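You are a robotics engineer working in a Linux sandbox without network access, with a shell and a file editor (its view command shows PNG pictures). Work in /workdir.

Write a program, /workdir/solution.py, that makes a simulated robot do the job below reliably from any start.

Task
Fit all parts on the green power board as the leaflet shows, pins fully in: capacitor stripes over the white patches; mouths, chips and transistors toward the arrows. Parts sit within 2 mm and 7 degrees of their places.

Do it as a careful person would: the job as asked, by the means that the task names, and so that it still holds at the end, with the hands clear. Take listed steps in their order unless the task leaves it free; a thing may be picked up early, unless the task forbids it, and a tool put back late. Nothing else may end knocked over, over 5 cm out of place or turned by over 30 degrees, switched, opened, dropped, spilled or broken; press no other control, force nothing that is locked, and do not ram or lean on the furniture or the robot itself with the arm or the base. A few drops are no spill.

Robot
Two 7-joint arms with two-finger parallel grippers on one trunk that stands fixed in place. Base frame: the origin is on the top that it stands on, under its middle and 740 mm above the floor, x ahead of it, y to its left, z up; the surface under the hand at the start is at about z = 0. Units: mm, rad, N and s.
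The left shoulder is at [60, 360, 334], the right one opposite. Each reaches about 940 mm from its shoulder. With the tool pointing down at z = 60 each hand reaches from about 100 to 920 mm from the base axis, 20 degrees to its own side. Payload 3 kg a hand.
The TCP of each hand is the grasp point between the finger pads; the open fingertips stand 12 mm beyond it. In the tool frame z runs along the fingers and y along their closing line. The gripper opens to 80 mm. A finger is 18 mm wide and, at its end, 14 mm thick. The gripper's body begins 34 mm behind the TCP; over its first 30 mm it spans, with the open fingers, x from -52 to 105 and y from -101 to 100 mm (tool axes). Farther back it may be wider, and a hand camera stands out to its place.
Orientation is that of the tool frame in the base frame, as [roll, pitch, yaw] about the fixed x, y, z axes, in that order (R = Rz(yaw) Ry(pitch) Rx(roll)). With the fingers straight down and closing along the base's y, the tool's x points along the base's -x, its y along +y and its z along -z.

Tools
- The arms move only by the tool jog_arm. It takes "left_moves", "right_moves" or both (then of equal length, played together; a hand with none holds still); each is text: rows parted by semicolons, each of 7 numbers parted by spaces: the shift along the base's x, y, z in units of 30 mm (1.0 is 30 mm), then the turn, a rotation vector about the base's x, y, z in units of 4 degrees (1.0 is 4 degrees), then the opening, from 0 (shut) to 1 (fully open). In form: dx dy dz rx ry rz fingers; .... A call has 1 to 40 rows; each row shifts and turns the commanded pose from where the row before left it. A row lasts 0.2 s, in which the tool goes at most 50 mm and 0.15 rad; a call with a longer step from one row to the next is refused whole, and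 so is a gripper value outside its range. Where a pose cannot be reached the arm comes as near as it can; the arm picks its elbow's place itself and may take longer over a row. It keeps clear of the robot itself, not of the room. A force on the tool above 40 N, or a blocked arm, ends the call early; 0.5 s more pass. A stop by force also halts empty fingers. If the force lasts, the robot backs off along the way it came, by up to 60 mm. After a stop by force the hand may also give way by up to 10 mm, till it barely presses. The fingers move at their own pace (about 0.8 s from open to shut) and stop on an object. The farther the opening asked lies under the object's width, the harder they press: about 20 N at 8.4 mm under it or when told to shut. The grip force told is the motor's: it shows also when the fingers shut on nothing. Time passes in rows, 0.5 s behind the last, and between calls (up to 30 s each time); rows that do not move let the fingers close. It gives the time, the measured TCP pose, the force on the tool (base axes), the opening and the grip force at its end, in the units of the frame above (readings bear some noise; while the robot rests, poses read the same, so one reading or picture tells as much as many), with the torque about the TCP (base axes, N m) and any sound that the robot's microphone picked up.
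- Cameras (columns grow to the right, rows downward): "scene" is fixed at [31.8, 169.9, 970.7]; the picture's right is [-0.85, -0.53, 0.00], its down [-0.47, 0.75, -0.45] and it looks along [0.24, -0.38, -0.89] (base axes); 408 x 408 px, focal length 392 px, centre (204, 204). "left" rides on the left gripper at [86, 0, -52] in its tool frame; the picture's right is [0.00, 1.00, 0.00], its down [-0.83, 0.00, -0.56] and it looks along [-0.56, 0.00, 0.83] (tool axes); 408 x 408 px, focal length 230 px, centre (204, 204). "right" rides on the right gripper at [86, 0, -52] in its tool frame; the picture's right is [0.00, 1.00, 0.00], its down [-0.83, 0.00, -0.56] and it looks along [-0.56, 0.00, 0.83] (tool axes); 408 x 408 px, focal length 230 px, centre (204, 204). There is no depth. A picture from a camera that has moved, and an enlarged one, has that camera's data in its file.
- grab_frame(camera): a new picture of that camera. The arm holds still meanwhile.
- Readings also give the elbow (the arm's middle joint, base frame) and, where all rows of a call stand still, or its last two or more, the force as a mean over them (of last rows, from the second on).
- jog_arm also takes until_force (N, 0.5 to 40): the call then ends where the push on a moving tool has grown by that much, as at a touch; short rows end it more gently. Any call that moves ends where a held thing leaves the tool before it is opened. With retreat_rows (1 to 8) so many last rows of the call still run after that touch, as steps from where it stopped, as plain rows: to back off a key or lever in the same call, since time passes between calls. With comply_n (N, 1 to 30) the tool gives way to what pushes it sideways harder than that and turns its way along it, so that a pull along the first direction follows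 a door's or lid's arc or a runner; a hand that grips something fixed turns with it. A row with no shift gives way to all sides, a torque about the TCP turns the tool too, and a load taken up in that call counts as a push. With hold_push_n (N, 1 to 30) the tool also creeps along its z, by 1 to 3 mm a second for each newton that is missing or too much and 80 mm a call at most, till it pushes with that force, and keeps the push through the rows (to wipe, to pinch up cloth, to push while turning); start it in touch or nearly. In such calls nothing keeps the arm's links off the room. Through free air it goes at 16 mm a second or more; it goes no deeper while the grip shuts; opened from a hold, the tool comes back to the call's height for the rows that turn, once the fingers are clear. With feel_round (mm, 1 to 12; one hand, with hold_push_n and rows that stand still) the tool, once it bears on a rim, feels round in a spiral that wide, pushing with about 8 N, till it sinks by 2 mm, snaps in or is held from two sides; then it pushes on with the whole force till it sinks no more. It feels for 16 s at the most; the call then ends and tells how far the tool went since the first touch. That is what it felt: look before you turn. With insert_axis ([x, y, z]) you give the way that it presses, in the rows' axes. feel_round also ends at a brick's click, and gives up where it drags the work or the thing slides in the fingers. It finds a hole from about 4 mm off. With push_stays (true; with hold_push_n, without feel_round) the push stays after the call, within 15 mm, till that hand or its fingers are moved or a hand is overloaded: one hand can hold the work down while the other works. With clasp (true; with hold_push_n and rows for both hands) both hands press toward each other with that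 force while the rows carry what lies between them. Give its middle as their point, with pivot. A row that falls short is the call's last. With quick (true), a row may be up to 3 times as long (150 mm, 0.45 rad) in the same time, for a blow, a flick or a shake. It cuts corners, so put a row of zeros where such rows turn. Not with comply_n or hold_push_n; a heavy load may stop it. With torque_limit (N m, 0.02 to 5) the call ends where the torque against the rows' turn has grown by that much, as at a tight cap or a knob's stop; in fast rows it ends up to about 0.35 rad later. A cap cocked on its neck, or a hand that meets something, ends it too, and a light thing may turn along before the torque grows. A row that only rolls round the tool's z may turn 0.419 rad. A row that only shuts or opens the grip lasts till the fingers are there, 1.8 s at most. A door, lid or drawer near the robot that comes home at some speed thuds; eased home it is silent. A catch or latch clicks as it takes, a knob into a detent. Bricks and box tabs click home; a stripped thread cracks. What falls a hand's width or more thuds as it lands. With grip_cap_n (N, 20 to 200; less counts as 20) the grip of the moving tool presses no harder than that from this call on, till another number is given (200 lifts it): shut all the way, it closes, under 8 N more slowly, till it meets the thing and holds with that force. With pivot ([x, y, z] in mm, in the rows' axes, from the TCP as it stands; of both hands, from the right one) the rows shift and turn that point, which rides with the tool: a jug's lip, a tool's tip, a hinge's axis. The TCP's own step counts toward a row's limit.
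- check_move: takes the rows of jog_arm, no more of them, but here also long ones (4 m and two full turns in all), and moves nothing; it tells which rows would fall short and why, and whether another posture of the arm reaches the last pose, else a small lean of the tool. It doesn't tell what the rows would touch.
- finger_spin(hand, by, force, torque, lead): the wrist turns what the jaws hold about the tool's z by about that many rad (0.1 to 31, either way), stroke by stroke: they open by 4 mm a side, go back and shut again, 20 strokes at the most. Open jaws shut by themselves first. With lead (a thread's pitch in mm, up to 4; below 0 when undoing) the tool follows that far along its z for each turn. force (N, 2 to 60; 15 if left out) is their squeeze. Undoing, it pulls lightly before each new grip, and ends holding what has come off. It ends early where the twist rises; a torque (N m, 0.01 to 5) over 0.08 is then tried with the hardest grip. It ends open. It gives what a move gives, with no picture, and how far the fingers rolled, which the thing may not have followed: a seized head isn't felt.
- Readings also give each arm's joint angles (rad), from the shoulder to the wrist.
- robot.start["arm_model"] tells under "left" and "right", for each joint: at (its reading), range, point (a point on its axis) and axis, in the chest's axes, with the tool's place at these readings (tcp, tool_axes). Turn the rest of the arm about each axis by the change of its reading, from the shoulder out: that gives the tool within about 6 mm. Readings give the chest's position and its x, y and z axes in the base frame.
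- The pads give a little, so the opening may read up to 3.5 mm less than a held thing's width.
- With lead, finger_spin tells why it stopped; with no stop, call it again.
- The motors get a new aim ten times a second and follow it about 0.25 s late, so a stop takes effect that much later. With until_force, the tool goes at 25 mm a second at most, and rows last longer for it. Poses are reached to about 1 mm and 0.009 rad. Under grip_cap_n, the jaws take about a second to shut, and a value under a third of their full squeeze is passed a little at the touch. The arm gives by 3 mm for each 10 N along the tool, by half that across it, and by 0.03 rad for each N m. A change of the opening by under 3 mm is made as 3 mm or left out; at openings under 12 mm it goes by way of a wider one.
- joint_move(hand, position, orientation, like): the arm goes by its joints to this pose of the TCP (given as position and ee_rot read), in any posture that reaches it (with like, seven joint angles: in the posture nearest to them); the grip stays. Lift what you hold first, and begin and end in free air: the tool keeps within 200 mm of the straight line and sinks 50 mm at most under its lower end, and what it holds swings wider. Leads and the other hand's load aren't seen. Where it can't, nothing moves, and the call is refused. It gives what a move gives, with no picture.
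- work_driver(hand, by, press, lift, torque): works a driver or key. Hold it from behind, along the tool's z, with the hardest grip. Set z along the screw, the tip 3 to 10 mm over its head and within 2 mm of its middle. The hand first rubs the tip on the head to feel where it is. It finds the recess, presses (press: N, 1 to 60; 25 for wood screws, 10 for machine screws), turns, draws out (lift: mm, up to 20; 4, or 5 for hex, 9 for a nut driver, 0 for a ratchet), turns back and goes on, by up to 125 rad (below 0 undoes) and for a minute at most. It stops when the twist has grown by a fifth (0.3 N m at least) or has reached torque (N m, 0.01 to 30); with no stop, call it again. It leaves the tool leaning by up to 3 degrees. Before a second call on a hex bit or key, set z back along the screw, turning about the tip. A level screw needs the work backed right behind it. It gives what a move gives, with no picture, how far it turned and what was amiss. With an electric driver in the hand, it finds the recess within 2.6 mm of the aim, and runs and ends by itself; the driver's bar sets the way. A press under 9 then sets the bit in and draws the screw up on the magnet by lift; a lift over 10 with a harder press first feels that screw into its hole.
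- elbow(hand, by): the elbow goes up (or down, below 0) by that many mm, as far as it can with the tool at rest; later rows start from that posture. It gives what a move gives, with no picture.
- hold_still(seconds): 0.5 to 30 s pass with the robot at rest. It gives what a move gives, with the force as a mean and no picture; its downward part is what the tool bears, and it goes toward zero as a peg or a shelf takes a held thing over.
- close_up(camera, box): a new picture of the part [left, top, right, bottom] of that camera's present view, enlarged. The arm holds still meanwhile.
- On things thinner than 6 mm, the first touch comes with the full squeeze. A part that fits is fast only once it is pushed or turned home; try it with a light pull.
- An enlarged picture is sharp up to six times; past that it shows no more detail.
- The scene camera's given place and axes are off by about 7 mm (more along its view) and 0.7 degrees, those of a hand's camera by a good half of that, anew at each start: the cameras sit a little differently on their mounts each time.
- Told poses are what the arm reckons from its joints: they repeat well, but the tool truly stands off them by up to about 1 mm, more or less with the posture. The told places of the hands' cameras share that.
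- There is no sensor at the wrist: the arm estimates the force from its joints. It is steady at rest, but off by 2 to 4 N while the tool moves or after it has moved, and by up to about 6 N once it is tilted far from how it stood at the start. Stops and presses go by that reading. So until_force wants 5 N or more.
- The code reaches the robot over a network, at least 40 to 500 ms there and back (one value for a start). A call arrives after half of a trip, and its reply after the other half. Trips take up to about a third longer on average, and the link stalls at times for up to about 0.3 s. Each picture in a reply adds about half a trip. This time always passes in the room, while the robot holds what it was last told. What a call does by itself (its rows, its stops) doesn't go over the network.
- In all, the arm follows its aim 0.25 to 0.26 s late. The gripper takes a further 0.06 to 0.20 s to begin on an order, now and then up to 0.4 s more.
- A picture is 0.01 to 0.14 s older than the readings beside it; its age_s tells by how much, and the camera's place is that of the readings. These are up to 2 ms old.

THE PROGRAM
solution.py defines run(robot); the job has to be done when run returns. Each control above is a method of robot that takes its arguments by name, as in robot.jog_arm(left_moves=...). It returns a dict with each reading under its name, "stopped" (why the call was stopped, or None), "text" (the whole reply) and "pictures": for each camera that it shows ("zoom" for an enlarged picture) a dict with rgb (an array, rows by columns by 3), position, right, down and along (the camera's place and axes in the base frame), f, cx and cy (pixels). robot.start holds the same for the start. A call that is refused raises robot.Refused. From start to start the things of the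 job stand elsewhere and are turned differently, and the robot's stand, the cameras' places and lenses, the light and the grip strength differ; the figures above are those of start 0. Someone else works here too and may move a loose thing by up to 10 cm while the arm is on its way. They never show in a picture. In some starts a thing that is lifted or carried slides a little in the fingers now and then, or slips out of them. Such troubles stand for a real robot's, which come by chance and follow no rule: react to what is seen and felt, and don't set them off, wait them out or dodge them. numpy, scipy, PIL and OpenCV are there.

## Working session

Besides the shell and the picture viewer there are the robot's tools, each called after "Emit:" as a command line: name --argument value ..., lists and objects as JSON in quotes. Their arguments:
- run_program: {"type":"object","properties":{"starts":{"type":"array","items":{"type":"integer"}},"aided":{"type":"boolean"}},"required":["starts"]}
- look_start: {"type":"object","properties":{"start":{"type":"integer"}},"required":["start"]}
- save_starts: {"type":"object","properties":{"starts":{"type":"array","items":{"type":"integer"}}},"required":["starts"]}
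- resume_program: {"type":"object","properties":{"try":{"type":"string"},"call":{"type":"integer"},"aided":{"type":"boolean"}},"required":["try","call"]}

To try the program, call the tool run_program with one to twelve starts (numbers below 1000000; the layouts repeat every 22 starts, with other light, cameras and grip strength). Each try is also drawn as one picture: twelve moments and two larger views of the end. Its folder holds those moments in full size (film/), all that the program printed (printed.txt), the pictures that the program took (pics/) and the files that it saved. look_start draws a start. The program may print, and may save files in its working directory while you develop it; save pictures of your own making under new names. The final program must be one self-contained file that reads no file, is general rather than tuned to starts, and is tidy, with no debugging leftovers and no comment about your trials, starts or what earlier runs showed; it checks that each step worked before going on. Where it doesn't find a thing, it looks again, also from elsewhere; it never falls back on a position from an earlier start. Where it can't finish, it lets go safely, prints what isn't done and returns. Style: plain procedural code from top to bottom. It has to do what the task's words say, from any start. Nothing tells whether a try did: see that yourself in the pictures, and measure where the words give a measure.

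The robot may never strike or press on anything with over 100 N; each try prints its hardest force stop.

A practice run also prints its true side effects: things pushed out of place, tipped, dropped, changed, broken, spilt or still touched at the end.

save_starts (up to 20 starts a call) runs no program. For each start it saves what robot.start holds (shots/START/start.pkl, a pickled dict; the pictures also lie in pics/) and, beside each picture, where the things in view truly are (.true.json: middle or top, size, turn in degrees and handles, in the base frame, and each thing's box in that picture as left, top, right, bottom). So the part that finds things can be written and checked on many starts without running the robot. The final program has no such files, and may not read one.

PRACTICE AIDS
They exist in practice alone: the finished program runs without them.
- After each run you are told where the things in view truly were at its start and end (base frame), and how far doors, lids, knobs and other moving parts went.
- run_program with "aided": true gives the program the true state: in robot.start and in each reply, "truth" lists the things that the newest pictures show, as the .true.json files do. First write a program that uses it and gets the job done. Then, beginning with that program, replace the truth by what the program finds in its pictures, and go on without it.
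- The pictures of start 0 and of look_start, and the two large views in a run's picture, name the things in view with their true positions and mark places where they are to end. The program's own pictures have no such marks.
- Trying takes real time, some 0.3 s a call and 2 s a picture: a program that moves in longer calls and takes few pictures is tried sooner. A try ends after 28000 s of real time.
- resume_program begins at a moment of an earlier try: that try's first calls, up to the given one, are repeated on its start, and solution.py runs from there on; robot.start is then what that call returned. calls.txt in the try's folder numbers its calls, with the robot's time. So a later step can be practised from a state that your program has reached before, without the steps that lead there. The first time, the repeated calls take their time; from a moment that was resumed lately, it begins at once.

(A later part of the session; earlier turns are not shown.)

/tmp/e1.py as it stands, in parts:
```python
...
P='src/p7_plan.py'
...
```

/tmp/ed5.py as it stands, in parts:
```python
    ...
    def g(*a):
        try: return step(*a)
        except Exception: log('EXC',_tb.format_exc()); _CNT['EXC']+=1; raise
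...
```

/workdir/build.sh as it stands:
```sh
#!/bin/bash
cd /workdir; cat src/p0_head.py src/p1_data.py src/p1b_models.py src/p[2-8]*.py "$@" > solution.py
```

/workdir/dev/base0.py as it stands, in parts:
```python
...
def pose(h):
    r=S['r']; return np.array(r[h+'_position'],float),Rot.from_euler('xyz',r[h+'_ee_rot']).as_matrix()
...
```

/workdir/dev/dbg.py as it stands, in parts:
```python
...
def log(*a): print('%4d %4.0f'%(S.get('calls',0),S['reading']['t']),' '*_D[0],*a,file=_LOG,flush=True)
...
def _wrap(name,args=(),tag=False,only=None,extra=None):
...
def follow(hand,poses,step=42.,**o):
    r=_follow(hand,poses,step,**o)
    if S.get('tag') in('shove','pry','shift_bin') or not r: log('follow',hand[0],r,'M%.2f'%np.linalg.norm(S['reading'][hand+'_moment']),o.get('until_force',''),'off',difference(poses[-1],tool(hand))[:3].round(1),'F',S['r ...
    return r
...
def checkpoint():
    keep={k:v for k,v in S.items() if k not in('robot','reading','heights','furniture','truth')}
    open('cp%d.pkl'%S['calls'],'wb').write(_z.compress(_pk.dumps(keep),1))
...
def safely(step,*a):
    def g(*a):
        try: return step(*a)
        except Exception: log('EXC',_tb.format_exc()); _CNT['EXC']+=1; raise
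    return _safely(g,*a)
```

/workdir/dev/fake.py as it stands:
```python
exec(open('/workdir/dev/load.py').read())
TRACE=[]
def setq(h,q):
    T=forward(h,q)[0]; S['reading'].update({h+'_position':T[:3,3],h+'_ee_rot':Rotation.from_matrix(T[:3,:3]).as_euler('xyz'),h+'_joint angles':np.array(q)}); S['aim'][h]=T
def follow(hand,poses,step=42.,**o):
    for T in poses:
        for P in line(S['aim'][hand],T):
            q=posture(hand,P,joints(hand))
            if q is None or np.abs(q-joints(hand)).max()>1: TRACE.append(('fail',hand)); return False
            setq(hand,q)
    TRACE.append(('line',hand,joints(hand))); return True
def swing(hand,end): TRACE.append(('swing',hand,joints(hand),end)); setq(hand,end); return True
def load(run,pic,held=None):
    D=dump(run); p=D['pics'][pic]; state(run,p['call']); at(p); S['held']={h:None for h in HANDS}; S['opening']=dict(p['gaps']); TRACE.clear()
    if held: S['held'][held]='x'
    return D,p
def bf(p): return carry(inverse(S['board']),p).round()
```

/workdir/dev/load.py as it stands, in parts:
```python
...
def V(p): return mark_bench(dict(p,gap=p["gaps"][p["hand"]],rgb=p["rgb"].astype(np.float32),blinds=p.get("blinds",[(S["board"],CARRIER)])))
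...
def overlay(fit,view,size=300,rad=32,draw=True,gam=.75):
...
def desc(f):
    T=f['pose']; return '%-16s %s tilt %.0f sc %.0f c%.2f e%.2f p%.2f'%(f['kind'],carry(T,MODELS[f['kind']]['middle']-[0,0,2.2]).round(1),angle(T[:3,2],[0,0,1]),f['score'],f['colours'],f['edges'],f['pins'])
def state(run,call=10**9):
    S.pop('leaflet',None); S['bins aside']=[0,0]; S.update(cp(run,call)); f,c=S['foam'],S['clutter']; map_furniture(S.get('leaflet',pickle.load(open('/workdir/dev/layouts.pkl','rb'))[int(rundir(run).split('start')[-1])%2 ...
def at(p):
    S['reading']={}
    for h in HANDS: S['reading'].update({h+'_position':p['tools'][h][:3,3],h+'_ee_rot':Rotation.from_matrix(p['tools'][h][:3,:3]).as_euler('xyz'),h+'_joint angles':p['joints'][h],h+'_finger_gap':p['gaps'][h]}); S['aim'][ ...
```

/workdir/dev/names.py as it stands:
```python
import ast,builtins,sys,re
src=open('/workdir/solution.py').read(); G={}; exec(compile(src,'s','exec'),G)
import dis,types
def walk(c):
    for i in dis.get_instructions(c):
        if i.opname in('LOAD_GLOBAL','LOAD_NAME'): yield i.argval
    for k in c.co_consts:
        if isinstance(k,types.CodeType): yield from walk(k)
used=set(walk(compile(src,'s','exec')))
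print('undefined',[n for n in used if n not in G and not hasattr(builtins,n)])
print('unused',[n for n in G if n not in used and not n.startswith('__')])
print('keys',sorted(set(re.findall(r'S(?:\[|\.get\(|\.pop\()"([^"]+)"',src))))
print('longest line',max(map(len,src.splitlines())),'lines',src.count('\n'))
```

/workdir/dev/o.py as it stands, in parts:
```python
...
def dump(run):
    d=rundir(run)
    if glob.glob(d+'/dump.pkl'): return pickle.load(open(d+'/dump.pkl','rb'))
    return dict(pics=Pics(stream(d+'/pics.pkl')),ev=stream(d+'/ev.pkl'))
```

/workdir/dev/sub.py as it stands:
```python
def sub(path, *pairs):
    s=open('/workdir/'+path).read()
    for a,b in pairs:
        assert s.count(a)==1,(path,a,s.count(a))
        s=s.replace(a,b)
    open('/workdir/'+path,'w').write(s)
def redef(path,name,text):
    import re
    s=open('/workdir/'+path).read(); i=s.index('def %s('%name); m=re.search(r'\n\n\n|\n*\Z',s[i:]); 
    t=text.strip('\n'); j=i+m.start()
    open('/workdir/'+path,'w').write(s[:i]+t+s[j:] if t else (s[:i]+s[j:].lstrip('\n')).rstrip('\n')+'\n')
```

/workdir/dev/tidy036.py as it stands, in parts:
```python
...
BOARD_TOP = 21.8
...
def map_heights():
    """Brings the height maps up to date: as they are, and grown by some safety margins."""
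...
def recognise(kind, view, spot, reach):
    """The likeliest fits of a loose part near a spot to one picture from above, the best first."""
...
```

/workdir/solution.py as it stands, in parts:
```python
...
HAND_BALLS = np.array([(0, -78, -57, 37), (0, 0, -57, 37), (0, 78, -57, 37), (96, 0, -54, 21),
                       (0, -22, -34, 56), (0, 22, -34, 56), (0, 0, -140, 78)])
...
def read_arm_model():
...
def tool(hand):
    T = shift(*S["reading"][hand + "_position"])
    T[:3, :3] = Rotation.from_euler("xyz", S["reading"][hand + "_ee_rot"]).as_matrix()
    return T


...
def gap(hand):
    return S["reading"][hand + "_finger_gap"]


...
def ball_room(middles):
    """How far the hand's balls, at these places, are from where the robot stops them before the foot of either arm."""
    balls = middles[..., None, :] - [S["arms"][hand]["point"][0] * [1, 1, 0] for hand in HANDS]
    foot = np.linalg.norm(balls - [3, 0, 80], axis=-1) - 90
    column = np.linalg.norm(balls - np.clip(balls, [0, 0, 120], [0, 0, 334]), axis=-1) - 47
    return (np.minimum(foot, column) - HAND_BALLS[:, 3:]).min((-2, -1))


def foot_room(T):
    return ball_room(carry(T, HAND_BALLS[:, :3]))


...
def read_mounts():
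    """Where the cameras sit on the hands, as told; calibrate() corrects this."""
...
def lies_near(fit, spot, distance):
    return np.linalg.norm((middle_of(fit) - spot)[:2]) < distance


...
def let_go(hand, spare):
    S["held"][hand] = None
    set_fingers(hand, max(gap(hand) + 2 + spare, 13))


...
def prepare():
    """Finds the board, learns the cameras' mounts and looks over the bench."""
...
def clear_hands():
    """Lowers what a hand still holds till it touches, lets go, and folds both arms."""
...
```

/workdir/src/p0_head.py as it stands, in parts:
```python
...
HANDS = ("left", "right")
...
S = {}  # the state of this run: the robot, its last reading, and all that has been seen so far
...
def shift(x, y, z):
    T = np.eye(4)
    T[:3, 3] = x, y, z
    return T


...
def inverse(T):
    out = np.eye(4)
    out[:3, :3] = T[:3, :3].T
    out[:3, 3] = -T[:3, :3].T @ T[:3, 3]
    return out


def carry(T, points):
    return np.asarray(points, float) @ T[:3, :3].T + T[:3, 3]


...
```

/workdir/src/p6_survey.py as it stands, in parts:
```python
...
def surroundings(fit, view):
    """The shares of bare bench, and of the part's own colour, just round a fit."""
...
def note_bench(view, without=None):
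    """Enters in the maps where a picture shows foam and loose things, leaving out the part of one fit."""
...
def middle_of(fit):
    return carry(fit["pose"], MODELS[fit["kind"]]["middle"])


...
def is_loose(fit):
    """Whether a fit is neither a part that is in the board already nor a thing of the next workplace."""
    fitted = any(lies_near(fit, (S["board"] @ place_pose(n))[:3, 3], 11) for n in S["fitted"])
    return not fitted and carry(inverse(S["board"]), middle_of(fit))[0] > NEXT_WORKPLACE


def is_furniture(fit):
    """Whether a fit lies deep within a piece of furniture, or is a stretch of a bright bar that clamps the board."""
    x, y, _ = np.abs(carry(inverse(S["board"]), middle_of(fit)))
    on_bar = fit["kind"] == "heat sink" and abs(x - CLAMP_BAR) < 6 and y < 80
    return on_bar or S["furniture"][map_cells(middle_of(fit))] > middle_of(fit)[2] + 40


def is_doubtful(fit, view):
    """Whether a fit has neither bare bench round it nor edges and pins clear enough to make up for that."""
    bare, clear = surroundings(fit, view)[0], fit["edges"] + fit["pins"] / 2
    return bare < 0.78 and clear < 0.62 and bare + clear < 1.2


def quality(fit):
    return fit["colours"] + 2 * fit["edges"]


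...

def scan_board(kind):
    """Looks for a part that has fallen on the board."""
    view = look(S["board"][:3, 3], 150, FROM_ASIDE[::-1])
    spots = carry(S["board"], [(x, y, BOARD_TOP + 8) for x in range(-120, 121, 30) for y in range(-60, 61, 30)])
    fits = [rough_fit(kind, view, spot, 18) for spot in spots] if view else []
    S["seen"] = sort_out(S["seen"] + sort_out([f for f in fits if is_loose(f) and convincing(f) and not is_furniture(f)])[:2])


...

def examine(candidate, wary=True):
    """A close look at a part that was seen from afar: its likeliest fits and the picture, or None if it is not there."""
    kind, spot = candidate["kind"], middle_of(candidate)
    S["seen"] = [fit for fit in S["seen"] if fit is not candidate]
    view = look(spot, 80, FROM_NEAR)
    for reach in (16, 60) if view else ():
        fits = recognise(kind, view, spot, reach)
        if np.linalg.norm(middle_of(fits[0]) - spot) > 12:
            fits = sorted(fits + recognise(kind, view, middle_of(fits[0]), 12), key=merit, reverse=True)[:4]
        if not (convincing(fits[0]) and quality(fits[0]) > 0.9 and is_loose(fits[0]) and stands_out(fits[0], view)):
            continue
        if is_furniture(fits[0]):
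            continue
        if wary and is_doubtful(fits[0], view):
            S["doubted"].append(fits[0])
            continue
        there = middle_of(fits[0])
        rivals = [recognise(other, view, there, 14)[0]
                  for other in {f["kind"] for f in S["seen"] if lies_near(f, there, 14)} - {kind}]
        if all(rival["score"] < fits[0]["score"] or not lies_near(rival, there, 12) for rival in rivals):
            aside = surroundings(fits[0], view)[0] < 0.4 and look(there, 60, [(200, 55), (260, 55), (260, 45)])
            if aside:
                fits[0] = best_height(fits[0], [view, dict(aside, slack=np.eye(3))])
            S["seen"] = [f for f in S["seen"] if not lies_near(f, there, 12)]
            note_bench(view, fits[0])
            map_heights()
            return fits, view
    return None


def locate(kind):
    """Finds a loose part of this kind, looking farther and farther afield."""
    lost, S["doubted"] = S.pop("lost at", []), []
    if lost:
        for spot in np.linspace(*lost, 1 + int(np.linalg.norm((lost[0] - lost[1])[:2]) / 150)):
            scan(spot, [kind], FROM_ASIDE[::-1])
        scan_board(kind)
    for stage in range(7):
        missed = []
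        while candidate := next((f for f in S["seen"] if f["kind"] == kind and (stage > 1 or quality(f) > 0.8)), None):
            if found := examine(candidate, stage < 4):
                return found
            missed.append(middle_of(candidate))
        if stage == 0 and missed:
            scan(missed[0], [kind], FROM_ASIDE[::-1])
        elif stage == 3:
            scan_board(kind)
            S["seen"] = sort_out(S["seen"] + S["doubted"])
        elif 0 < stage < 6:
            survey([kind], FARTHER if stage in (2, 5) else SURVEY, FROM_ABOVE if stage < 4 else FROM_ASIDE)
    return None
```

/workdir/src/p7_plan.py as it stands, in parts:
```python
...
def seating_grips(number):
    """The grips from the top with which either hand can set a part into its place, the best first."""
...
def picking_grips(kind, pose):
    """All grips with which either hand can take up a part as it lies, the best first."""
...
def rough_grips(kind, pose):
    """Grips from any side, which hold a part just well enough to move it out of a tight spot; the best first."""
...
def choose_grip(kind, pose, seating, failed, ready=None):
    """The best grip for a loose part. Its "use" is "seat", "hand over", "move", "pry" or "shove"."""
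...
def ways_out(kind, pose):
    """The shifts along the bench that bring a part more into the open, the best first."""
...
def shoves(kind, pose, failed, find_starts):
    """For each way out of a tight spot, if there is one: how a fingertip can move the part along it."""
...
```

View /workdir/v/a.png

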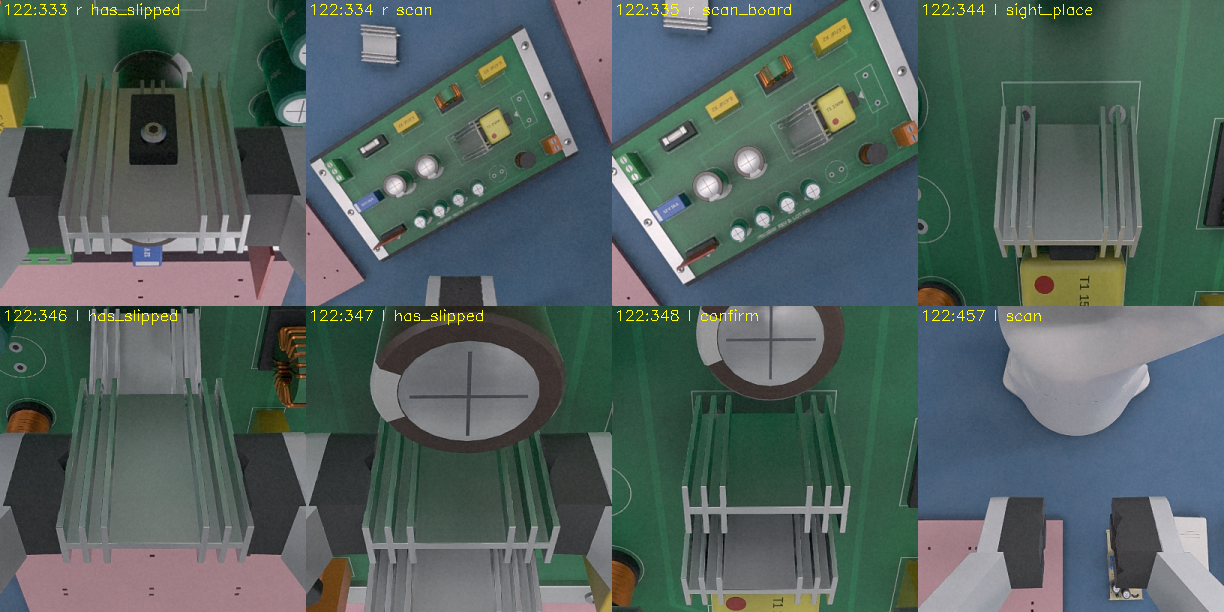

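```bash
cd /workdir; export OMP_NUM_THREADS=1; cat > dev/t35.py <<'E'
exec(open('/workdir/dev/fake.py').read())
cv2.setNumThreads(1)
run='036_start122'; D=dump(run); ims=[]
for n in (335,334):
    p=D['pics'][n]; state(run,p['call']); at(p); v=V(p); S['fitted']=p['fitted']
    for reach in (16,):
        f=recognise('heat sink',v,np.array([320,-61,BOARD_TOP+12.]),reach)
        print(n,reach,desc(f[0]),'q%.2f'%quality(f[0]),'sur',np.round(surroundings(f[0],v),2),is_loose(f[0]),is_furniture(f[0]),is_doubtful(f[0],v),flush=True); ims.append(overlay(f[0],v,300,45))
cv2.imwrite('/workdir/v/a.png',np.hstack(ims)[...,::-1])
E
python3 dev/t35.py; grep -n "drum in\|drum ind\|shove\|RESULT [67] " runs/036_start122/log.txt | awk '$2+0>700 && $2+0<945' | cut -c5-150 | grep -v "own_fit\|locate\|look_again" | tail -42
```

```text
335 16 heat sink        [318.2 -77.4  31. ] tilt 68 sc 252 c0.68 e0.33 p0.19 q1.34 sur [0.   0.09] True False True
334 16 heat sink        [315.7 -77.3  28.3] tilt 90 sc 115 c0.35 e0.21 p0.00 q0.77 sur [0.   0.02] True False True
 717 1439  examine <drum in 440 20 9 t90 s500 c1.00 e1.00 p0.00> -> [[4 <drum in 443 20 9 t89 s140 c0.73 e0.59 p0.89>] pic148]  p148-148 
 738 1479  examine <drum in 440 19 9 t90 s500 c1.00 e1.00 p0.00> -> [[4 <drum in 440 19 9 t90 s134 c0.71 e0.55 p0.85>] pic151]  p151-151 
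 764 1526     LOST inspect {'left': 'drum inductor', 'right': None} [ 390. -203.  164.]
 770 1542  examine <drum in 513 -294 8 t90 s102 c0.60 e0.42 p0.18> -> [[4 <drum in 514 -294 9 t89 s144 c0.79 e0.60 p0.93>] pic157]  p157-157 
 798 1601  examine <drum in 440 20 9 t90 s500 c1.00 e1.00 p0.00> -> [[4 <drum in 440 20 9 t90 s147 c0.83 e0.60 p0.89>] pic161]  p161-161 
 842 1665  RESULT 6 True 366s examine6 put_down3 inspect2 LOST1 STOP1 travel1
 842 1665  ===== 7 drum inductor
 845 1672  examine <drum in 115 -270 8 t88 s67 c0.60 e0.38 p0.00> -> [[4 <drum in 116 -270 9 t89 s134 c0.72 e0.53 p0.92>] pic172]  p172-172 
 845 1672  choose_grip -> {r shove w0+80 c22.8 -51.3 22.6 32.4 sl40 cl-92}   cpu13
 852 1699  choose_grip -> {r shove w0+80 c23.0 -53.9 22.8 31.3 sl40 cl-93}   cpu13
 855 1718  shove (116 -282 8) -> (116 -282 8)   
 861 1728  examine <drum in 115 -271 8 t90 s500 c1.00 e1.00 p0.00> -> [[4 <drum in 116 -270 9 t90 s138 c0.77 e0.56 p0.86>] pic174]  p174-174 
 861 1728  choose_grip -> {r shove w0+80 c27.8 -16.3 -33.4 63.3 sl68 cl121}   cpu16
 867 1756  choose_grip -> {r shove w0+80 c27.2 31.6 19.4 62.7 sl68 cl-92}   cpu15
 870 1777  shove (116 -281 9) -> (116 -281 9)   
 876 1787  examine <drum in 115 -270 9 t90 s500 c1.00 e1.00 p0.00> -> [[4 <drum in 116 -270 9 t90 s141 c0.77 e0.58 p0.88>] pic176]  p176-176 
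 876 1787  choose_grip -> {l shove w0+80 c27.5 -16.3 -33.2 63.4 sl68 cl120}   cpu17
 879 1809  choose_grip -> {l shove w0+80 c26.9 31.3 19.6 63.0 sl68 cl-92}   cpu17
 882 1832  shove (117 -281 9) -> (117 -281 9)   
 884 1834  examine <drum in 116 -270 9 t90 s500 c1.00 e1.00 p0.00> -> [[4 <drum in 116 -270 9 t90 s141 c0.77 e0.57 p0.90>] pic178]  p178-178 
 887 1845  examine <drum in 368 100 30 t90 s1 c0.31 e0.46 p0.00> -> None  p179-179 
 889 1854  examine <drum in 37 23 15 t2 s74 c0.78 e0.14 p0.00> -> None  p180-180 
 892 1863  examine <drum in 116 -270 9 t90 s500 c1.00 e1.00 p0.00> -> [[4 <drum in 116 -271 9 t90 s146 c0.79 e0.59 p0.92>] pic181]  p181-181 
 912 1906  examine <drum in 116 -271 9 t90 s500 c1.00 e1.00 p0.00> -> [[4 <drum in 116 -270 9 t90 s139 c0.75 e0.58 p0.91>] pic184]  p184-184 
 912 1906  choose_grip -> {r shove w0+80 c22.5 -12.4 -17.6 64.5 sl82 cl72}   cpu12
 918 1931  choose_grip -> {r shove w0+80 c22.5 -10.8 -18.9 63.6 sl82 cl79}   cpu13
 921 1950  shove (116 -281 9) -> (116 -281 9)   
 926 1959  examine <drum in 115 -271 8 t90 s500 c1.00 e1.00 p0.00> -> [[4 <drum in 116 -270 9 t90 s133 c0.73 e0.55 p0.86>] pic186]  p186-186 
 926 1959  choose_grip -> {l shove w0+80 c22.1 0.8 -21.4 64.2 sl82 cl109}   cpu13
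 929 1979  choose_grip -> {l shove w0+80 c22.1 -1.7 -21.6 64.0 sl82 cl104}   cpu12
 932 1997  shove (117 -281 9) -> (117 -281 9)   
 935 2000  examine <drum in 116 -270 9 t90 s500 c1.00 e1.00 p0.00> -> [[4 <drum in 115 -270 9 t90 s147 c0.80 e0.60 p0.90>] pic188]  p188-188 
 935 2000  choose_grip -> {r shove w0+80 c22.5 56.2 -8.4 10.7 sl38 cl103}   cpu13
 940 2025  choose_grip -> {r shove w0+80 c22.5 42.4 -37.1 24.3 sl38 cl70}   cpu14
 943 2045  shove (116 -282 9) -> (116 -282 9)   
```

View /workdir/v/a.png

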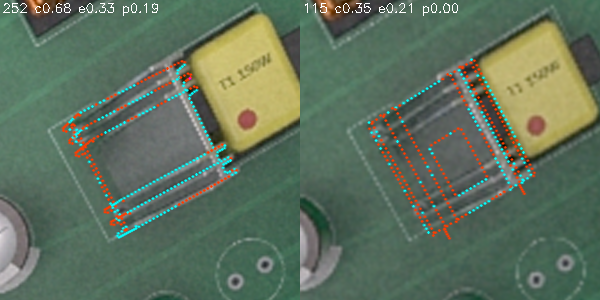

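```bash
cd /workdir; export OMP_NUM_THREADS=1; awk '$1+0>=845 && $1+0<=968' runs/036_start122/log.txt | grep "follow\|STOP" | cut -c1-150 | head -20; grep -n "drum in [0-9]* -2[0-9][0-9]" runs/036_start122/log.txt | head -3 | cut -c1-150; python3 - <<'E'
exec(open('dev/sub.py').read())
sub('src/p6_survey.py',('''        scan_board(kind)
    for stage in range(7):''','''        if found := fallen_on_board(kind, lost[0]):
            return found
        scan_board(kind)
    for stage in range(7):'''),('''def locate(kind):''','''def fallen_on_board(kind, spot):
    """A close look for a part that was lost just over the board, where it may lean on the fitted ones; or None."""
    x, y, z = carry(inverse(S["board"]), spot)
    if abs(x) > 140 or abs(y) > 75 or z > 130:
        return None
    return examine(dict(kind=kind, pose=shift(*spot[:2], BOARD_TOP)), wary=False, reaches=(16,))


def locate(kind):'''),('def examine(candidate, wary=True):','def examine(candidate, wary=True, reaches=(16, 60)):'),('for reach in (16, 60) if view else ():','for reach in reaches if view else ():'))
E
cat > dev/t36.py <<'E'
exec(open('/workdir/dev/fake.py').read())
cv2.setNumThreads(1)
run='036_start122'; D=dump(run)
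e=min([e for e in D['ev'] if e[0]=='examine' and e[2]],key=lambda e:abs(e[4]-845)); state(run,e[3]); p=D['pics'][e[7]-1]; at(p); fit=e[2][0][0]; kind,pose=fit['kind'],fit['pose']
S['held']={h:None for h in HANDS}; S['opening']={h:40 for h in HANDS}; note_bench(V(p),fit); map_heights(); S['setbacks']=[]; S['put down']=0
print(pose.round(2),middle_of(fit))
print([w[:2].round().tolist() for w in ways_out(kind,pose)][:14])
for d in ((0,0),(8,0),(0,8),(6,6),(12,12),(0,-12),(15,0),(0,15)):
    there=shift(*d,0)@pose; g=next(itertools.chain(picking_grips(kind,there),rough_grips(kind,there)),None); print(d,g and (g['hand'],round(g['cost'],1),g.get('rough')),flush=True)
print([(o['way'][:2].round().tolist(),round(o['cost'],1)) for o in itertools.islice(shoves(kind,pose,[],starts_behind),10)])
E
timeout 120 python3 dev/t36.py
```

```text
 854 1716   follow r False M0.27 9 off [-2.2  5.4  3.2] F [-0.9, 0.4, 0.6]  row 9 (row 9: the arm would meet the robot's body; short by 5
 855 1718   follow r True M0.53  off [ 0.2  1.8 -2.5] F [0.1, -1.5, 1.0] 
 869 1775   follow r False M0.41 9 off [5.6 3.8 4.2] F [-1.4, 0.0, 0.3]  row 8 (row 8: the arm would meet the robot's body; short by 3
 870 1777   follow r True M0.58  off [-0.9  0.9 -2.1] F [-1.9, -2.0, 0.7] 
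 881 1830   follow l False M0.19 9 off [4.8 4.3 4.5] F [0.6, 0.2, -0.7] row 9 (row 9: the arm would meet the robot's body; short by 5
 882 1832   follow l True M0.34  off [-0.5  0.2 -1.5] F [-1.3, 0.4, -1.9] 
 920 1948   follow r False M0.46 9 off [11.4  2.9  6.7] F [-1.5, -1.3, 0.7]  row 7 (row 7: the arm would meet the robot's body; short by 5
 921 1950   follow r True M0.36  off [ 0.6  2.  -2.1] F [-1.2, -1.2, -1.5] 
 931 1995   follow l False M0.17 9 off [10.3  3.2  7.6] F [0.8, -0.5, -0.2] row 8 (row 8: the arm would meet the robot's body; short by 5
 932 1997   follow l True M0.41  off [ 0.8  2.5 -2.2] F [0.4, 1.0, -3.1] 
 942 2043   follow r False M0.30 9 off [-1.7  6.9  4.2] F [-1.3, -0.6, 0.0]  row 8 (row 8: the arm would meet the robot's body; short by 4
 943 2045   follow r True M0.23  off [ 0.7  2.2 -1.5] F [-0.8, 0.9, -0.9] 
 955 2098   follow r False M0.55 9 off [5.5 4.4 4.3] F [-1.6, -1.2, 0.2]  row 8 (row 8: the arm would meet the robot's body; short by 4
 956 2099   follow r True M0.39  off [ 1.2  1.3 -2.2] F [-2.1, -0.9, 0.3] 
 967 2144   follow l False M0.44 9 off [6.3 3.9 4. ] F [1.0, 1.5, -1.0] row 8 (row 8: the arm would meet the robot's body; short by 4
 968 2146   follow l True M0.24  off [ 0.3  2.  -2. ] F [-0.5, 1.2, -1.4] 
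324: 653 1305  examine <drum in 80 -232 8 t89 s87 c0.68 e0.46 p0.09> -> [[4 <drum in 81 -233 9 t90 s136 c0.77 e0.54 p0.90>] pic142]  p142-142 
326: 659 1324  look_again -> <drum in 81 -233 8 t90 s244 c0.68 e0.45 p0.91>  p143-143 
330: 667 1339  examine <drum in 81 -233 8 t90 s500 c1.00 e1.00 p0.00> -> [[4 <drum in 81 -232 9 t90 s140 c0.76 e0.56 p0.96>] pic144]  p144-144 
[[  -0.98   -0.17   -0.07  116.88]
 [  -0.07   -0.02    1.   -280.73]
 [  -0.17    0.98    0.01    8.41]
 [   0.      0.      0.      1.  ]] [ 116.13 -269.76    8.52]
[[0.0, 85.0], [-22.0, 82.0], [0.0, 60.0], [-16.0, 58.0], [16.0, 58.0], [0.0, 40.0], [22.0, 82.0], [10.0, 39.0], [-10.0, 39.0], [-42.0, 74.0], [0.0, 25.0], [6.0, 24.0], [13.0, 22.0], [-30.0, 52.0]]
(0, 0) None
(8, 0) None
(0, 8) None
(6, 6) None
(12, 12) None
(0, -12) None
(15, 0) None
(0, 15) None
[]
```

```bash
cd /workdir; export OMP_NUM_THREADS=1; sed -n 324,348p runs/036_start122/log.txt | cut -c1-175; grep -h -A12 "examine <drum in [78][0-9] -23" runs/035_start12/log.txt runs/034_start100/log.txt 2>/dev/null | cut -c1-170 | head -30; sed -n 100,150p src/p3_world.py
```

```text
 653 1305  examine <drum in 80 -232 8 t89 s87 c0.68 e0.46 p0.09> -> [[4 <drum in 81 -233 9 t90 s136 c0.77 e0.54 p0.90>] pic142]  p142-142 
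 653 1305  choose_grip -> {l moveR w26+7 c21.6 -16.9 -12.3 9.0 sl83 cl50}   
 659 1324  look_again -> <drum in 81 -233 8 t90 s244 c0.68 e0.45 p0.91>  p143-143 
 659 1324  choose_grip -> {l moveR w26+7 c21.7 -16.9 -12.6 9.1 sl83 cl50}   
 663 1333  take_hold -> False g33.3/18.4 N0  
 663 1333  --- locate drum inductor
 667 1339  examine <drum in 81 -233 8 t90 s500 c1.00 e1.00 p0.00> -> [[4 <drum in 81 -232 9 t90 s140 c0.76 e0.56 p0.96>] pic144]  p144-144 
 667 1339  choose_grip -> {r moveR w21+10 c14.3 7.6 6.6 -2.7 sl101 cl-90}   
 676 1358  look_again -> <drum in 81 -234 9 t90 s300 c0.67 e0.56 p0.92>  p145-145 
 676 1358  choose_grip -> {l moveR w29+10 c23.4 11.1 9.6 11.6 sl80 cl-90}   
 686 1379  look_again -> <drum in 81 -232 8 t90 s284 c0.80 e0.53 p0.97>  p146-146 
 686 1379  choose_grip -> {r moveR w21+10 c15.4 7.3 7.2 -2.7 sl101 cl-87}   
 695 1398  look_again -> <drum in 81 -233 9 t90 s311 c0.72 e0.56 p0.92>  p147-147 
 695 1398  choose_grip -> {l moveR w29+7 c22.9 11.9 12.5 10.5 sl87 cl-121}   
 705 1421  take_hold -> True g20.7/31.3 N30  
 714 1436  put_down -> None   
 714 1436  --- locate drum inductor
 717 1439  examine <drum in 440 20 9 t90 s500 c1.00 e1.00 p0.00> -> [[4 <drum in 443 20 9 t89 s140 c0.73 e0.59 p0.89>] pic148]  p148-148 
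 717 1439  choose_grip -> {r hand over w18+7 c1.9 4.4 -7.7 -0.0 sl90 cl120}   
 722 1452  look_again -> <drum in 443 20 8 t90 s345 c0.79 e0.61 p0.93>  p149-149 
 722 1452  choose_grip -> {r move w18+10 c6.2 -4.3 -7.5 -1.5 sl100 cl-120}   
 727 1462  look_again -> <drum in 443 20 8 t90 s291 c0.75 e0.57 p0.96>  p150-150 
 727 1462  choose_grip -> {r move w18+10 c5.0 -4.1 -7.1 9.6 sl100 cl-120}   
 730 1467  take_hold -> True g32.0/16.7 N30  
 736 1477  put_down -> None   
  67  191  examine <drum in 81 -233 8 t92 s120 c0.70 e0.52 p0.70> -> [[4 <drum in 82 -233 9 t90 s155 c0.81 e0.62 p0.94>] pic21] T:d3 dz-0 t90 p21-21 
  67  191  choose_grip -> {l moveR w26+7 c21.6 -14.7 -15.0 9.2 sl83 cl59}   
  72  208  look_again -> <drum in 81 -234 9 t90 s289 c0.80 e0.55 p0.95> T:d3 dz-0 t90 p22-22 
  72  208  choose_grip -> {l moveR w26+7 c21.8 -16.9 -12.5 9.2 sl83 cl49}   
  75  216   follow l False M0.07 12 off [1.9 1.4 5.1] F [1.3, 0.4, 2.4] row 10 (row 10: the arm would meet the robot's body; short by 5
  76  217  take_hold -> False g33.6/79.9 N0  
  79  222  examine <drum in 81 -234 9 t90 s500 c1.00 e1.00 p0.00> -> [[4 <drum in 81 -233 9 t90 s155 c0.87 e0.61 p0.97>] pic23] T:d2 dz-0 t90 p23-23 
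  79  222  choose_grip -> {l moveR w29+7 c22.0 12.1 12.2 10.5 sl86 cl-121}   
  82  229  look_again -> <drum in 81 -234 9 t90 s308 c0.84 e0.58 p0.96> T:d3 dz-0 t90 p24-24 
  82  229  choose_grip -> {r moveR w23+10 c20.7 10.1 13.4 -2.2 sl99 cl-86}   
  91  249  look_again -> <drum in 81 -235 9 t90 s332 c0.82 e0.56 p0.94> T:d3 dz-0 t90 p25-25 
  91  249  choose_grip -> {l moveR w29+10 c23.4 11.1 9.6 11.6 sl80 cl-90}   
  93  256    REFUSED joint_move right [ 406. -505.  659.] it found no way there; nothing moved
 100  274  look_again -> <drum in 81 -234 8 t90 s303 c0.86 e0.58 p0.96> T:d3 dz-1 t90 p26-26 
 100  274  choose_grip -> {l moveR w29+7 c22.2 11.0 13.6 10.6 sl86 cl-115}   
 104  284  take_hold -> True g21.0/32.9 N25  
 110  296   follow l False M0.16 7 off [ 0.6 -0.6  1.3] F [0.6, -0.2, 2.4] 
 112  299  put_down -> None   
 112  299  RESULT 102 drum inductor [  81. -234.    9.] taken 2 117s
--
 445  855  examine <drum in 79 -233 8 t92 s122 c0.73 e0.51 p0.66> -> [[4 <drum in 82 -233 9 t90 s160 c0.89 e0.64 p0.95>] pic96]  p96-96 
 445  855  choose_grip -> {r shove w0+80 c7.4 15.8 20.2 -1.9 sl65 cl-57}   cpu12
 449  881   follow r True M0.22 9 off [2.5 0.9 2.1] F [1.1, 0.4, -2.7] 
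 450  885   follow r True M0.19 14 off [3.1 0.3 2.2] F [-0.9, 0.1, -0.6] 
 451  888   follow r True M0.13  off [2.8 0.1 1.8] F [-1.6, 1.0, -3.8] 
 451  888  shove (73 -226 9) -> (52 -187 9)   
 451  888  --- locate drum inductor
 456  896  examine <drum in 61 -194 9 t90 s500 c1.00 e1.00 p0.00> -> [[4 <drum in 55 -202 9 t90 s156 c0.85 e0.64 p0.94>] pic97]  p97-97 
 456  896  choose_grip -> {l moveR w26+10 c8.3 5.3 8.3 11.7 sl48 cl-120}   
 460  904  look_again -> <drum in 55 -202 9 t90 s301 c0.86 e0.59 p0.94>  p98-98 
    """How far the lowest of these points is over whatever lies within the margin around it."""
    return (points[..., 2] - (S["heights"][margin][map_cells(points)] if "heights" in S else 195)).min(-1)


def hand_room(T, opening, margin):
    """How far the hand is over what lies under it, with this margin round the fingers."""
    return min(headroom(carry(T, finger_skin(opening)), margin),
               headroom(carry(T, PALM_SKIN), margin if margin == "fixed" else 3))


def ball_room(middles):
    """How far the hand's balls, at these places, are from where the robot stops them before the foot of either arm."""
    balls = middles[..., None, :] - [S["arms"][hand]["point"][0] * [1, 1, 0] for hand in HANDS]
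    foot = np.linalg.norm(balls - [3, 0, 80], axis=-1) - 90
    column = np.linalg.norm(balls - np.clip(balls, [0, 0, 120], [0, 0, 334]), axis=-1) - 47
    return (np.minimum(foot, column) - HAND_BALLS[:, 3:]).min((-2, -1))


def foot_room(T):
    return ball_room(carry(T, HAND_BALLS[:, :3]))


def arm_balls(T, points, axes):
    """The arm as a chain of balls, in the order of ARM_RADII."""
    shoulder, elbow, wrist = points[1], points[3], points[5]
    return np.array([shoulder - [0, 0, 250], shoulder - [0, 0, 165], shoulder - [0, 0, 80],
                     shoulder - 70 * axes[1], shoulder + 70 * axes[1], *np.linspace(shoulder, points[2], 4)[:3],
                     elbow - 55 * axes[3], elbow + 55 * axes[3], *np.linspace(elbow, wrist, 5)[1:4],
                     wrist - 45 * axes[5], wrist + 45 * axes[5],
                     *carry(T, [(0, 0, -215), (0, 0, -140), (0, -65, -70), (0, 0, -70), (0, 65, -70), (90, 0, -65), (0, 0, -15)])])


def ball_gaps(one, two):
    return np.linalg.norm(one[:, None] - two, axis=2) - ARM_RADII[:, None] - ARM_RADII


def arm_room(hand, q, other=None):
    """The arm's least distance from its own foot and, at the given joint angles, the other arm; -1 if it meets the room."""
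    T, points, axes = forward(hand, q)
    middles = arm_balls(T, points, axes)
    if headroom((middles[8:17, None] + ARM_RADII[8:17, None, None] * BALL).reshape(-1, 3), 6) < 5:
        return -1
    room = min(ball_gaps(middles, middles)[13:, :6].min(), foot_room(T) - 1)
    return room if other is None else min(room, ball_gaps(middles, arm_balls(*forward(OTHER[hand], other))).min())


def hand_is_clear(hand, T, margin):
    """Whether the hand, with room for a part if it holds one, keeps this margin."""
    skin = [PALM_SKIN[::2], finger_skin(S["opening"][hand])[::5]]
    if S["held"][hand]:
        skin.append(BALL * 26 + [0, 0, 14])
```

```bash
cd /workdir; export OMP_NUM_THREADS=1; sed -n 349,372p runs/036_start122/log.txt | cut -c1-200; sed -n 196,262p src/p3_world.py
```

```text
 736 1477  --- locate drum inductor
 738 1479  examine <drum in 440 19 9 t90 s500 c1.00 e1.00 p0.00> -> [[4 <drum in 440 19 9 t90 s134 c0.71 e0.55 p0.85>] pic151]  p151-151 
 738 1479  choose_grip -> {r hand over w18+10 c1.7 5.8 -5.8 -0.0 sl90 cl135}   
 743 1490  look_again -> <drum in 439 19 8 t90 s337 c0.78 e0.60 p0.93>  p152-152 
 743 1490  choose_grip -> {r hand over w18+10 c1.7 3.7 6.3 -1.3 sl100 cl-120}   
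 747 1497  take_hold -> True g32.0/16.7 N30  
 756 1511   measure_held [pic153 pic154] -> {r hand over w18+10 c1.7 3.9 5.8 -0.5 sl100 cl-124}   
 759 1515   take_hold -> True g16.7/16.7 N30  
 761 1518  hand_over -> {l seat w18 c0.6 -0.0 0.0 25.0 sl0 cl-15} g16.7/25.8 N30 p153-154 
 764 1526     STOP joint_move inspect stopped (left hand): the held thing left the tool; the commanded pose is now the measured one [ 390. -203.  164.] [ 230. -360.  438.]
 764 1526     LOST inspect {'left': 'drum inductor', 'right': None} [ 390. -203.  164.]
 764 1526     SOUND heard: thud
 764 1526    travel left (406 216 158) -> False   
 764 1526   meet left -> False   
 764 1526   meet left -> False   
 764 1526   meet left -> False   
 764 1526   meet left -> False   
 764 1526   meet left -> False   
 764 1526  inspect -> None g0.0/25.8 N24  
 764 1526  --- locate drum inductor
 766 1528  scan (390 -203 164) -> None  p155-155 
 768 1532  scan_board -> None  p156-156 
 770 1542  examine <drum in 513 -294 8 t90 s102 c0.60 e0.42 p0.18> -> [[4 <drum in 514 -294 9 t89 s144 c0.79 e0.60 p0.93>] pic157]  p157-157 
 770 1542  choose_grip -> {r hand over w18+6 c3.6 -0.0 6.6 1.8 sl75 cl-90}   

def route(hand, start, end):
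    """Postures through which the arm can swing from one to the other, or None."""
    least = np.clip(min(arm_room(hand, q, joints(OTHER[hand])) for q in (start, end)) - 3, 0, 30)
    if swing_is_clear(hand, start, end, least):
        return [end]
    chance, trees, ends = np.random.default_rng(0), ([[start]], [[end]]), S["arms"][hand]["range"]
    for attempt in range(150):
        via = start + (end - start) * (0.5 + (chance.random(7) - 0.5) * min(attempt / 10, 1))
        via[1:6] += (TUCKED - via)[1:6] * chance.random() * min(0.15 + attempt / 20, 1)
        via[[1, 3, 5]] += chance.normal(0, 1, 3) * min(attempt / 80, 0.5)
        via = np.clip(via, ends[:, 0] + 0.15, ends[:, 1] - 0.15)
        if max(arm_balls(*forward(hand, via))[:, 2]) > 800 or not swing_is_clear(hand, via, via, least):
            continue
        ways = [next((way for way in tree if swing_is_clear(hand, way[-1], via, least)), None) for tree in trees]
        if all(ways):
            return ways[0][1:] + [via] + ways[1][::-1]
        for tree, way in zip(trees, ways):
            if way and len(tree) < 5 and attempt > 15:
                tree.append(way + [via])
    return None


def hops(hand, start, end):
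    """Postures on the straight way between which the tool neither sags nor bulges much."""
    spots = np.array([forward(hand, q)[0][:3, 3] for q in np.linspace(start, end, 9)])
    bulge = np.linalg.norm(spots - np.linspace(spots[0], spots[-1], 9), axis=1).max()
    if bulge < 140 and spots[:, 2].min() > spots[[0, -1], 2].min() - 30 and np.abs(end - start).max() < 2.6:
        return [end]
    return hops(hand, start, (start + end) / 2) + hops(hand, (start + end) / 2, end)


def swing(hand, end):
    """Moves the joints to these angles; tells whether the arm got there."""
    for q in hops(hand, joints(hand), end):
        T = forward(hand, q)[0]
        try:
            reply = command("joint_move", hand=hand, position=T[:3, 3].tolist(), like=q.tolist(),
                            orientation=Rotation.from_matrix(T[:3, :3]).as_euler("xyz").tolist())
            arrived = not reply["stopped"] and apart(tool(hand), T)[0] < 5
            S["aim"][hand] = T if arrived else tool(hand)
        except S["robot"].Refused:
            steps = np.linspace(joints(hand), q, int(np.abs(q - joints(hand)).max() / 0.08) + 2)[1:]
            arrived = follow(hand, [forward(hand, between)[0] for between in steps])
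        if not arrived or np.abs(joints(hand) - q).max() > 0.7:
            return False
    return True


def gateways(hand, T, q):
    """Poses in free air from which the hand can come straight to this one, with their postures, the best first."""
    opening, found = S["opening"][hand], []
    least_room, least_foot = min(hand_room(T, opening, 1), 1) - 1, min(foot_room(T), ARM_MARGIN + 1) - 1
    ways = [(0, 0, 1), -T[:3, 2]] + [(x, y, 0.6) for x, y in arc(0.8, start=0, step=45, end=315)]
    for distance, (index, way) in itertools.product((0, 30, 60, 100, 150, 220), enumerate(ways)):
        gate = shift(*np.multiply(way, distance)) @ T
        if index and not distance or any(distance == d for _, d, _, _ in found) and index > 1:
            continue
        if not (hand_is_clear(hand, shift(0, 0, -15) @ gate, 20)
                and all(foot_room(P) > least_foot and hand_room(P, opening, 1) > least_room for P in line(T, gate))):
            continue
        angles = posture(hand, gate, q) if distance else q
        room = -1 if angles is None or np.abs(angles - q).max() > 1 else arm_room(hand, angles, joints(OTHER[hand]))
        if room > ARM_MARGIN:
            found.append((distance + 40 * (index > 1) + 8 * max(28 - room, 0), distance, gate, angles))
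        if sum(cost < distance + 1 for cost, *_ in found) > 2:
            break
```

```bash
cd /workdir; export OMP_NUM_THREADS=1; cat dev/hard2.py | cut -c1-220 | head -50; cat > dev/t37.py <<'E'
exec(open('/workdir/dev/fake.py').read())
cv2.setNumThreads(1)
run='036_start118'; D=dump(run); p=D['pics'][242]; state(run,p['call']); at(p); v=V(p); S['doubted']=[]
look=lambda *a: v
S['held']={h:None for h in HANDS}; S['opening']={h:40 for h in HANDS}
r=examine(dict(kind='large capacitor',pose=shift(226,-276,-5))); print(r and desc(r[0][0]))
g=choose_grip('large capacitor',r[0][0]['pose'],seating_grips(16),[]); print(g and (g['hand'],g['use'],g['cost'],g.get('rough')))
E
timeout 100 python3 dev/t37.py
```

```text
TRUST_TRUTH=False; CAP=23*60
def run(robot):
    S.update({"robot": robot, "reading": robot.start, "fitted": [], "seen": [], "setbacks": [], "bins aside": [0, 0], "put down": 0})
    S.update(held={hand: None for hand in HANDS}, aim={hand: tool(hand) for hand in HANDS}, opening={hand: gap(hand) for hand in HANDS}, working="right")
    read_arm_model(); read_mounts()
    try:
        prepare(); checkpoint()
        safely(clear_narrows)
        hard=[]
        for f in [f for f in S['seen'] if not f['rival'] and quality(f)>1.15 and f['score']!=500]:
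            p=middle_of(f); b=carry(inverse(S['board']),p)
            if b[1]>150 or p[0]<170:
                keep=S['clutter'].copy(),S['seen']; m=np.zeros(MAP_SIZE,np.float32); draw_part(m,f['kind'],shift(0,0,5)@f['pose']); S['clutter'][grown(m,9)>0]=0; S['seen']=[g for g in S['seen'] if g is not f]; map_height
                g=picking_grips(f['kind'],f['pose'])
                S['clutter'],S['seen']=keep; map_heights()
                if not g: hard.append(f)
        hard.sort(key=lambda f:-quality(f)); log('HARD',' '.join(_say(f) for f in hard))
        for j,f in enumerate(hard[:5]):
            k=f['kind']; n=next(n for n in missing() if PLACES[n][0]==k); seat=seating_grips(n); failed=[]; log('=====',100+j,k); t=S['reading']['t']; g=None; S['put down']=0
            for _ in range(7):
                found=examine(f)
                if not found: break
                g=safely(fetch,*found,seat,failed)
                if g: put_down(g,k,[]); break
                f=min([x for x in S['seen'] if x['kind']==k and x['score']==500] or [f],key=lambda x:np.linalg.norm(middle_of(x)-middle_of(found[0][0])))
            log('RESULT',100+j,k,middle_of(f).round(),'taken' if g else 'STUCK' if found else 'none',_+1,'%.0fs'%(S['reading']['t']-t))
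        for index in np.flatnonzero(np.abs(S["bins aside"])>10): safely(shift_bin, index, 0)
        for n in (15,16,17,13,14): safely(fit_part,n)
        clear_hands()
    except Cap: log('CAP')
    except Exception: log(_tb.format_exc()); print(_tb.format_exc()[-500:])
    checkpoint(); log('END',S['fitted'])
large capacitor  [ 225.  -277.7   14.7] tilt 52 sc 264 c0.72 e0.52 p0.00
('left', 'move', np.float64(4.297258089597732), None)
```

```bash
cd /workdir; export OMP_NUM_THREADS=1; cat > dev/drop.py <<'E'

TRUST_TRUTH=False; CAP=19*60
_DROP=[]
_hs=has_slipped
def has_slipped(grip,kind,distance,degrees):
    if _DROP and distance<2:
        hand=grip['hand']; follow(hand,[shift(0,0,-_DROP.pop())@S['aim'][hand]],step=8); p=tool(hand)[:3,3]
        let_go(hand,4); S['lost at']=[p,p]; log('TESTDROP',kind,p.round()); return True
    return _hs(grip,kind,distance,degrees)
_wrap('fallen_on_board',(0,1),True)
def run(robot):
    S.update({"robot": robot, "reading": robot.start, "fitted": [], "seen": [], "doubted": [], "setbacks": [], "bins aside": [0, 0], "put down": 0})
    S.update(held={hand: None for hand in HANDS}, aim={hand: tool(hand) for hand in HANDS}, opening={hand: gap(hand) for hand in HANDS}, working="right")
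    read_arm_model(); read_mounts()
    try:
        prepare(); checkpoint(); h=int(robot.start['pictures']['scene']['rgb'].sum())
        mine=[f for f in S['seen'] if f['kind']=='large capacitor' and lies_near(f,np.array([226,-277,0]),12)]
        if mine:
            S['seen']=mine+[f for f in S['seen'] if f is not mine[0]]; S['fitted']=[6,7,8,9,10,11]; map_heights(); safely(fit_part,16); S['fitted']=[n for n in S['fitted'] if n==16]; map_heights()
        for a,b in [(13,17),[(8,9),(1,3),(6,7),(15,16),(2,14)][h%5]][::1 if h//5%3 else -1]:
            if a not in S['fitted'] and b not in S['fitted']:
                safely(fit_part,a); _DROP.append((22,10)[h//15%2]); safely(fit_part,b); _DROP.clear()
        clear_hands()
    except Cap: log('CAP')
    except Exception: log(_tb.format_exc()); print(_tb.format_exc()[-500:])
    checkpoint(); log('END',S['fitted']); print(S['fitted'])
E
./build.sh; python3 dev/names.py | head -2; cp solution.py dev/tidy037.py; ./build.sh dev/dbg.py dev/drop.py; python3 -c "
G={}; exec(open('solution.py').read(),G); print(G['CAP'])"
cat > dev/t38.py <<'E'
exec(open('/workdir/dev/fake.py').read())
cv2.setNumThreads(1)
run='036_start122'; D=dump(run)
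offs=[(-2.2,5.4,3.2),(5.6,3.8,4.2),(4.8,4.3,4.5),(11.4,2.9,6.7),(10.3,3.2,7.6),(-1.7,6.9,4.2),(5.5,4.4,4.3),(6.3,3.9,4.)]
es=[e for e in D['ev'] if e[0]=='shove' and 845<e[3]<970]; state(run,es[0][3])
for e,o in zip(es,offs):
    g,pose=e[1]; T=shift(0,0,8)@pose@g['pose']; P=shift(*o)@T
    b=carry(P,HAND_BALLS[:,:3]); each=[round(float(ball_room(np.where(np.arange(7)[:,None]==i,b,1e4))),0) for i in range(7)]
    print(g['hand'],'aim room %.1f stop room %.1f'%(foot_room(T),foot_room(P)),each,'tcp',P[:3,3].round(),'z',P[:3,2].round(2),'y',P[:3,1].round(2),'way',g['way'].round(),flush=True)
e=min([e for e in D['ev'] if e[0]=='examine' and e[2]],key=lambda e:abs(e[4]-845)); state(run,e[3]); p=D['pics'][e[7]-1]; at(p); fit=e[2][0][0]; kind,pose=fit['kind'],fit['pose']
S['held']={h:None for h in HANDS}; S['opening']={h:40 for h in HANDS}; note_bench(V(p),fit); map_heights(); S['setbacks']=[]; S['put down']=0
for ARM_MARGIN in (8,13,18):
    print(ARM_MARGIN,[(o['way'][:2].round().tolist(),round(o['cost'],1),o['opening'],round(foot_room(pose@o['pose']))) for o in itertools.islice(shoves(kind,pose,[],starts_on_top),4)],flush=True)
E
(timeout 300 python3 dev/t38.py > /tmp/t38.txt 2>&1 &)
```

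```text
undefined []
unused ['run']
1140
```

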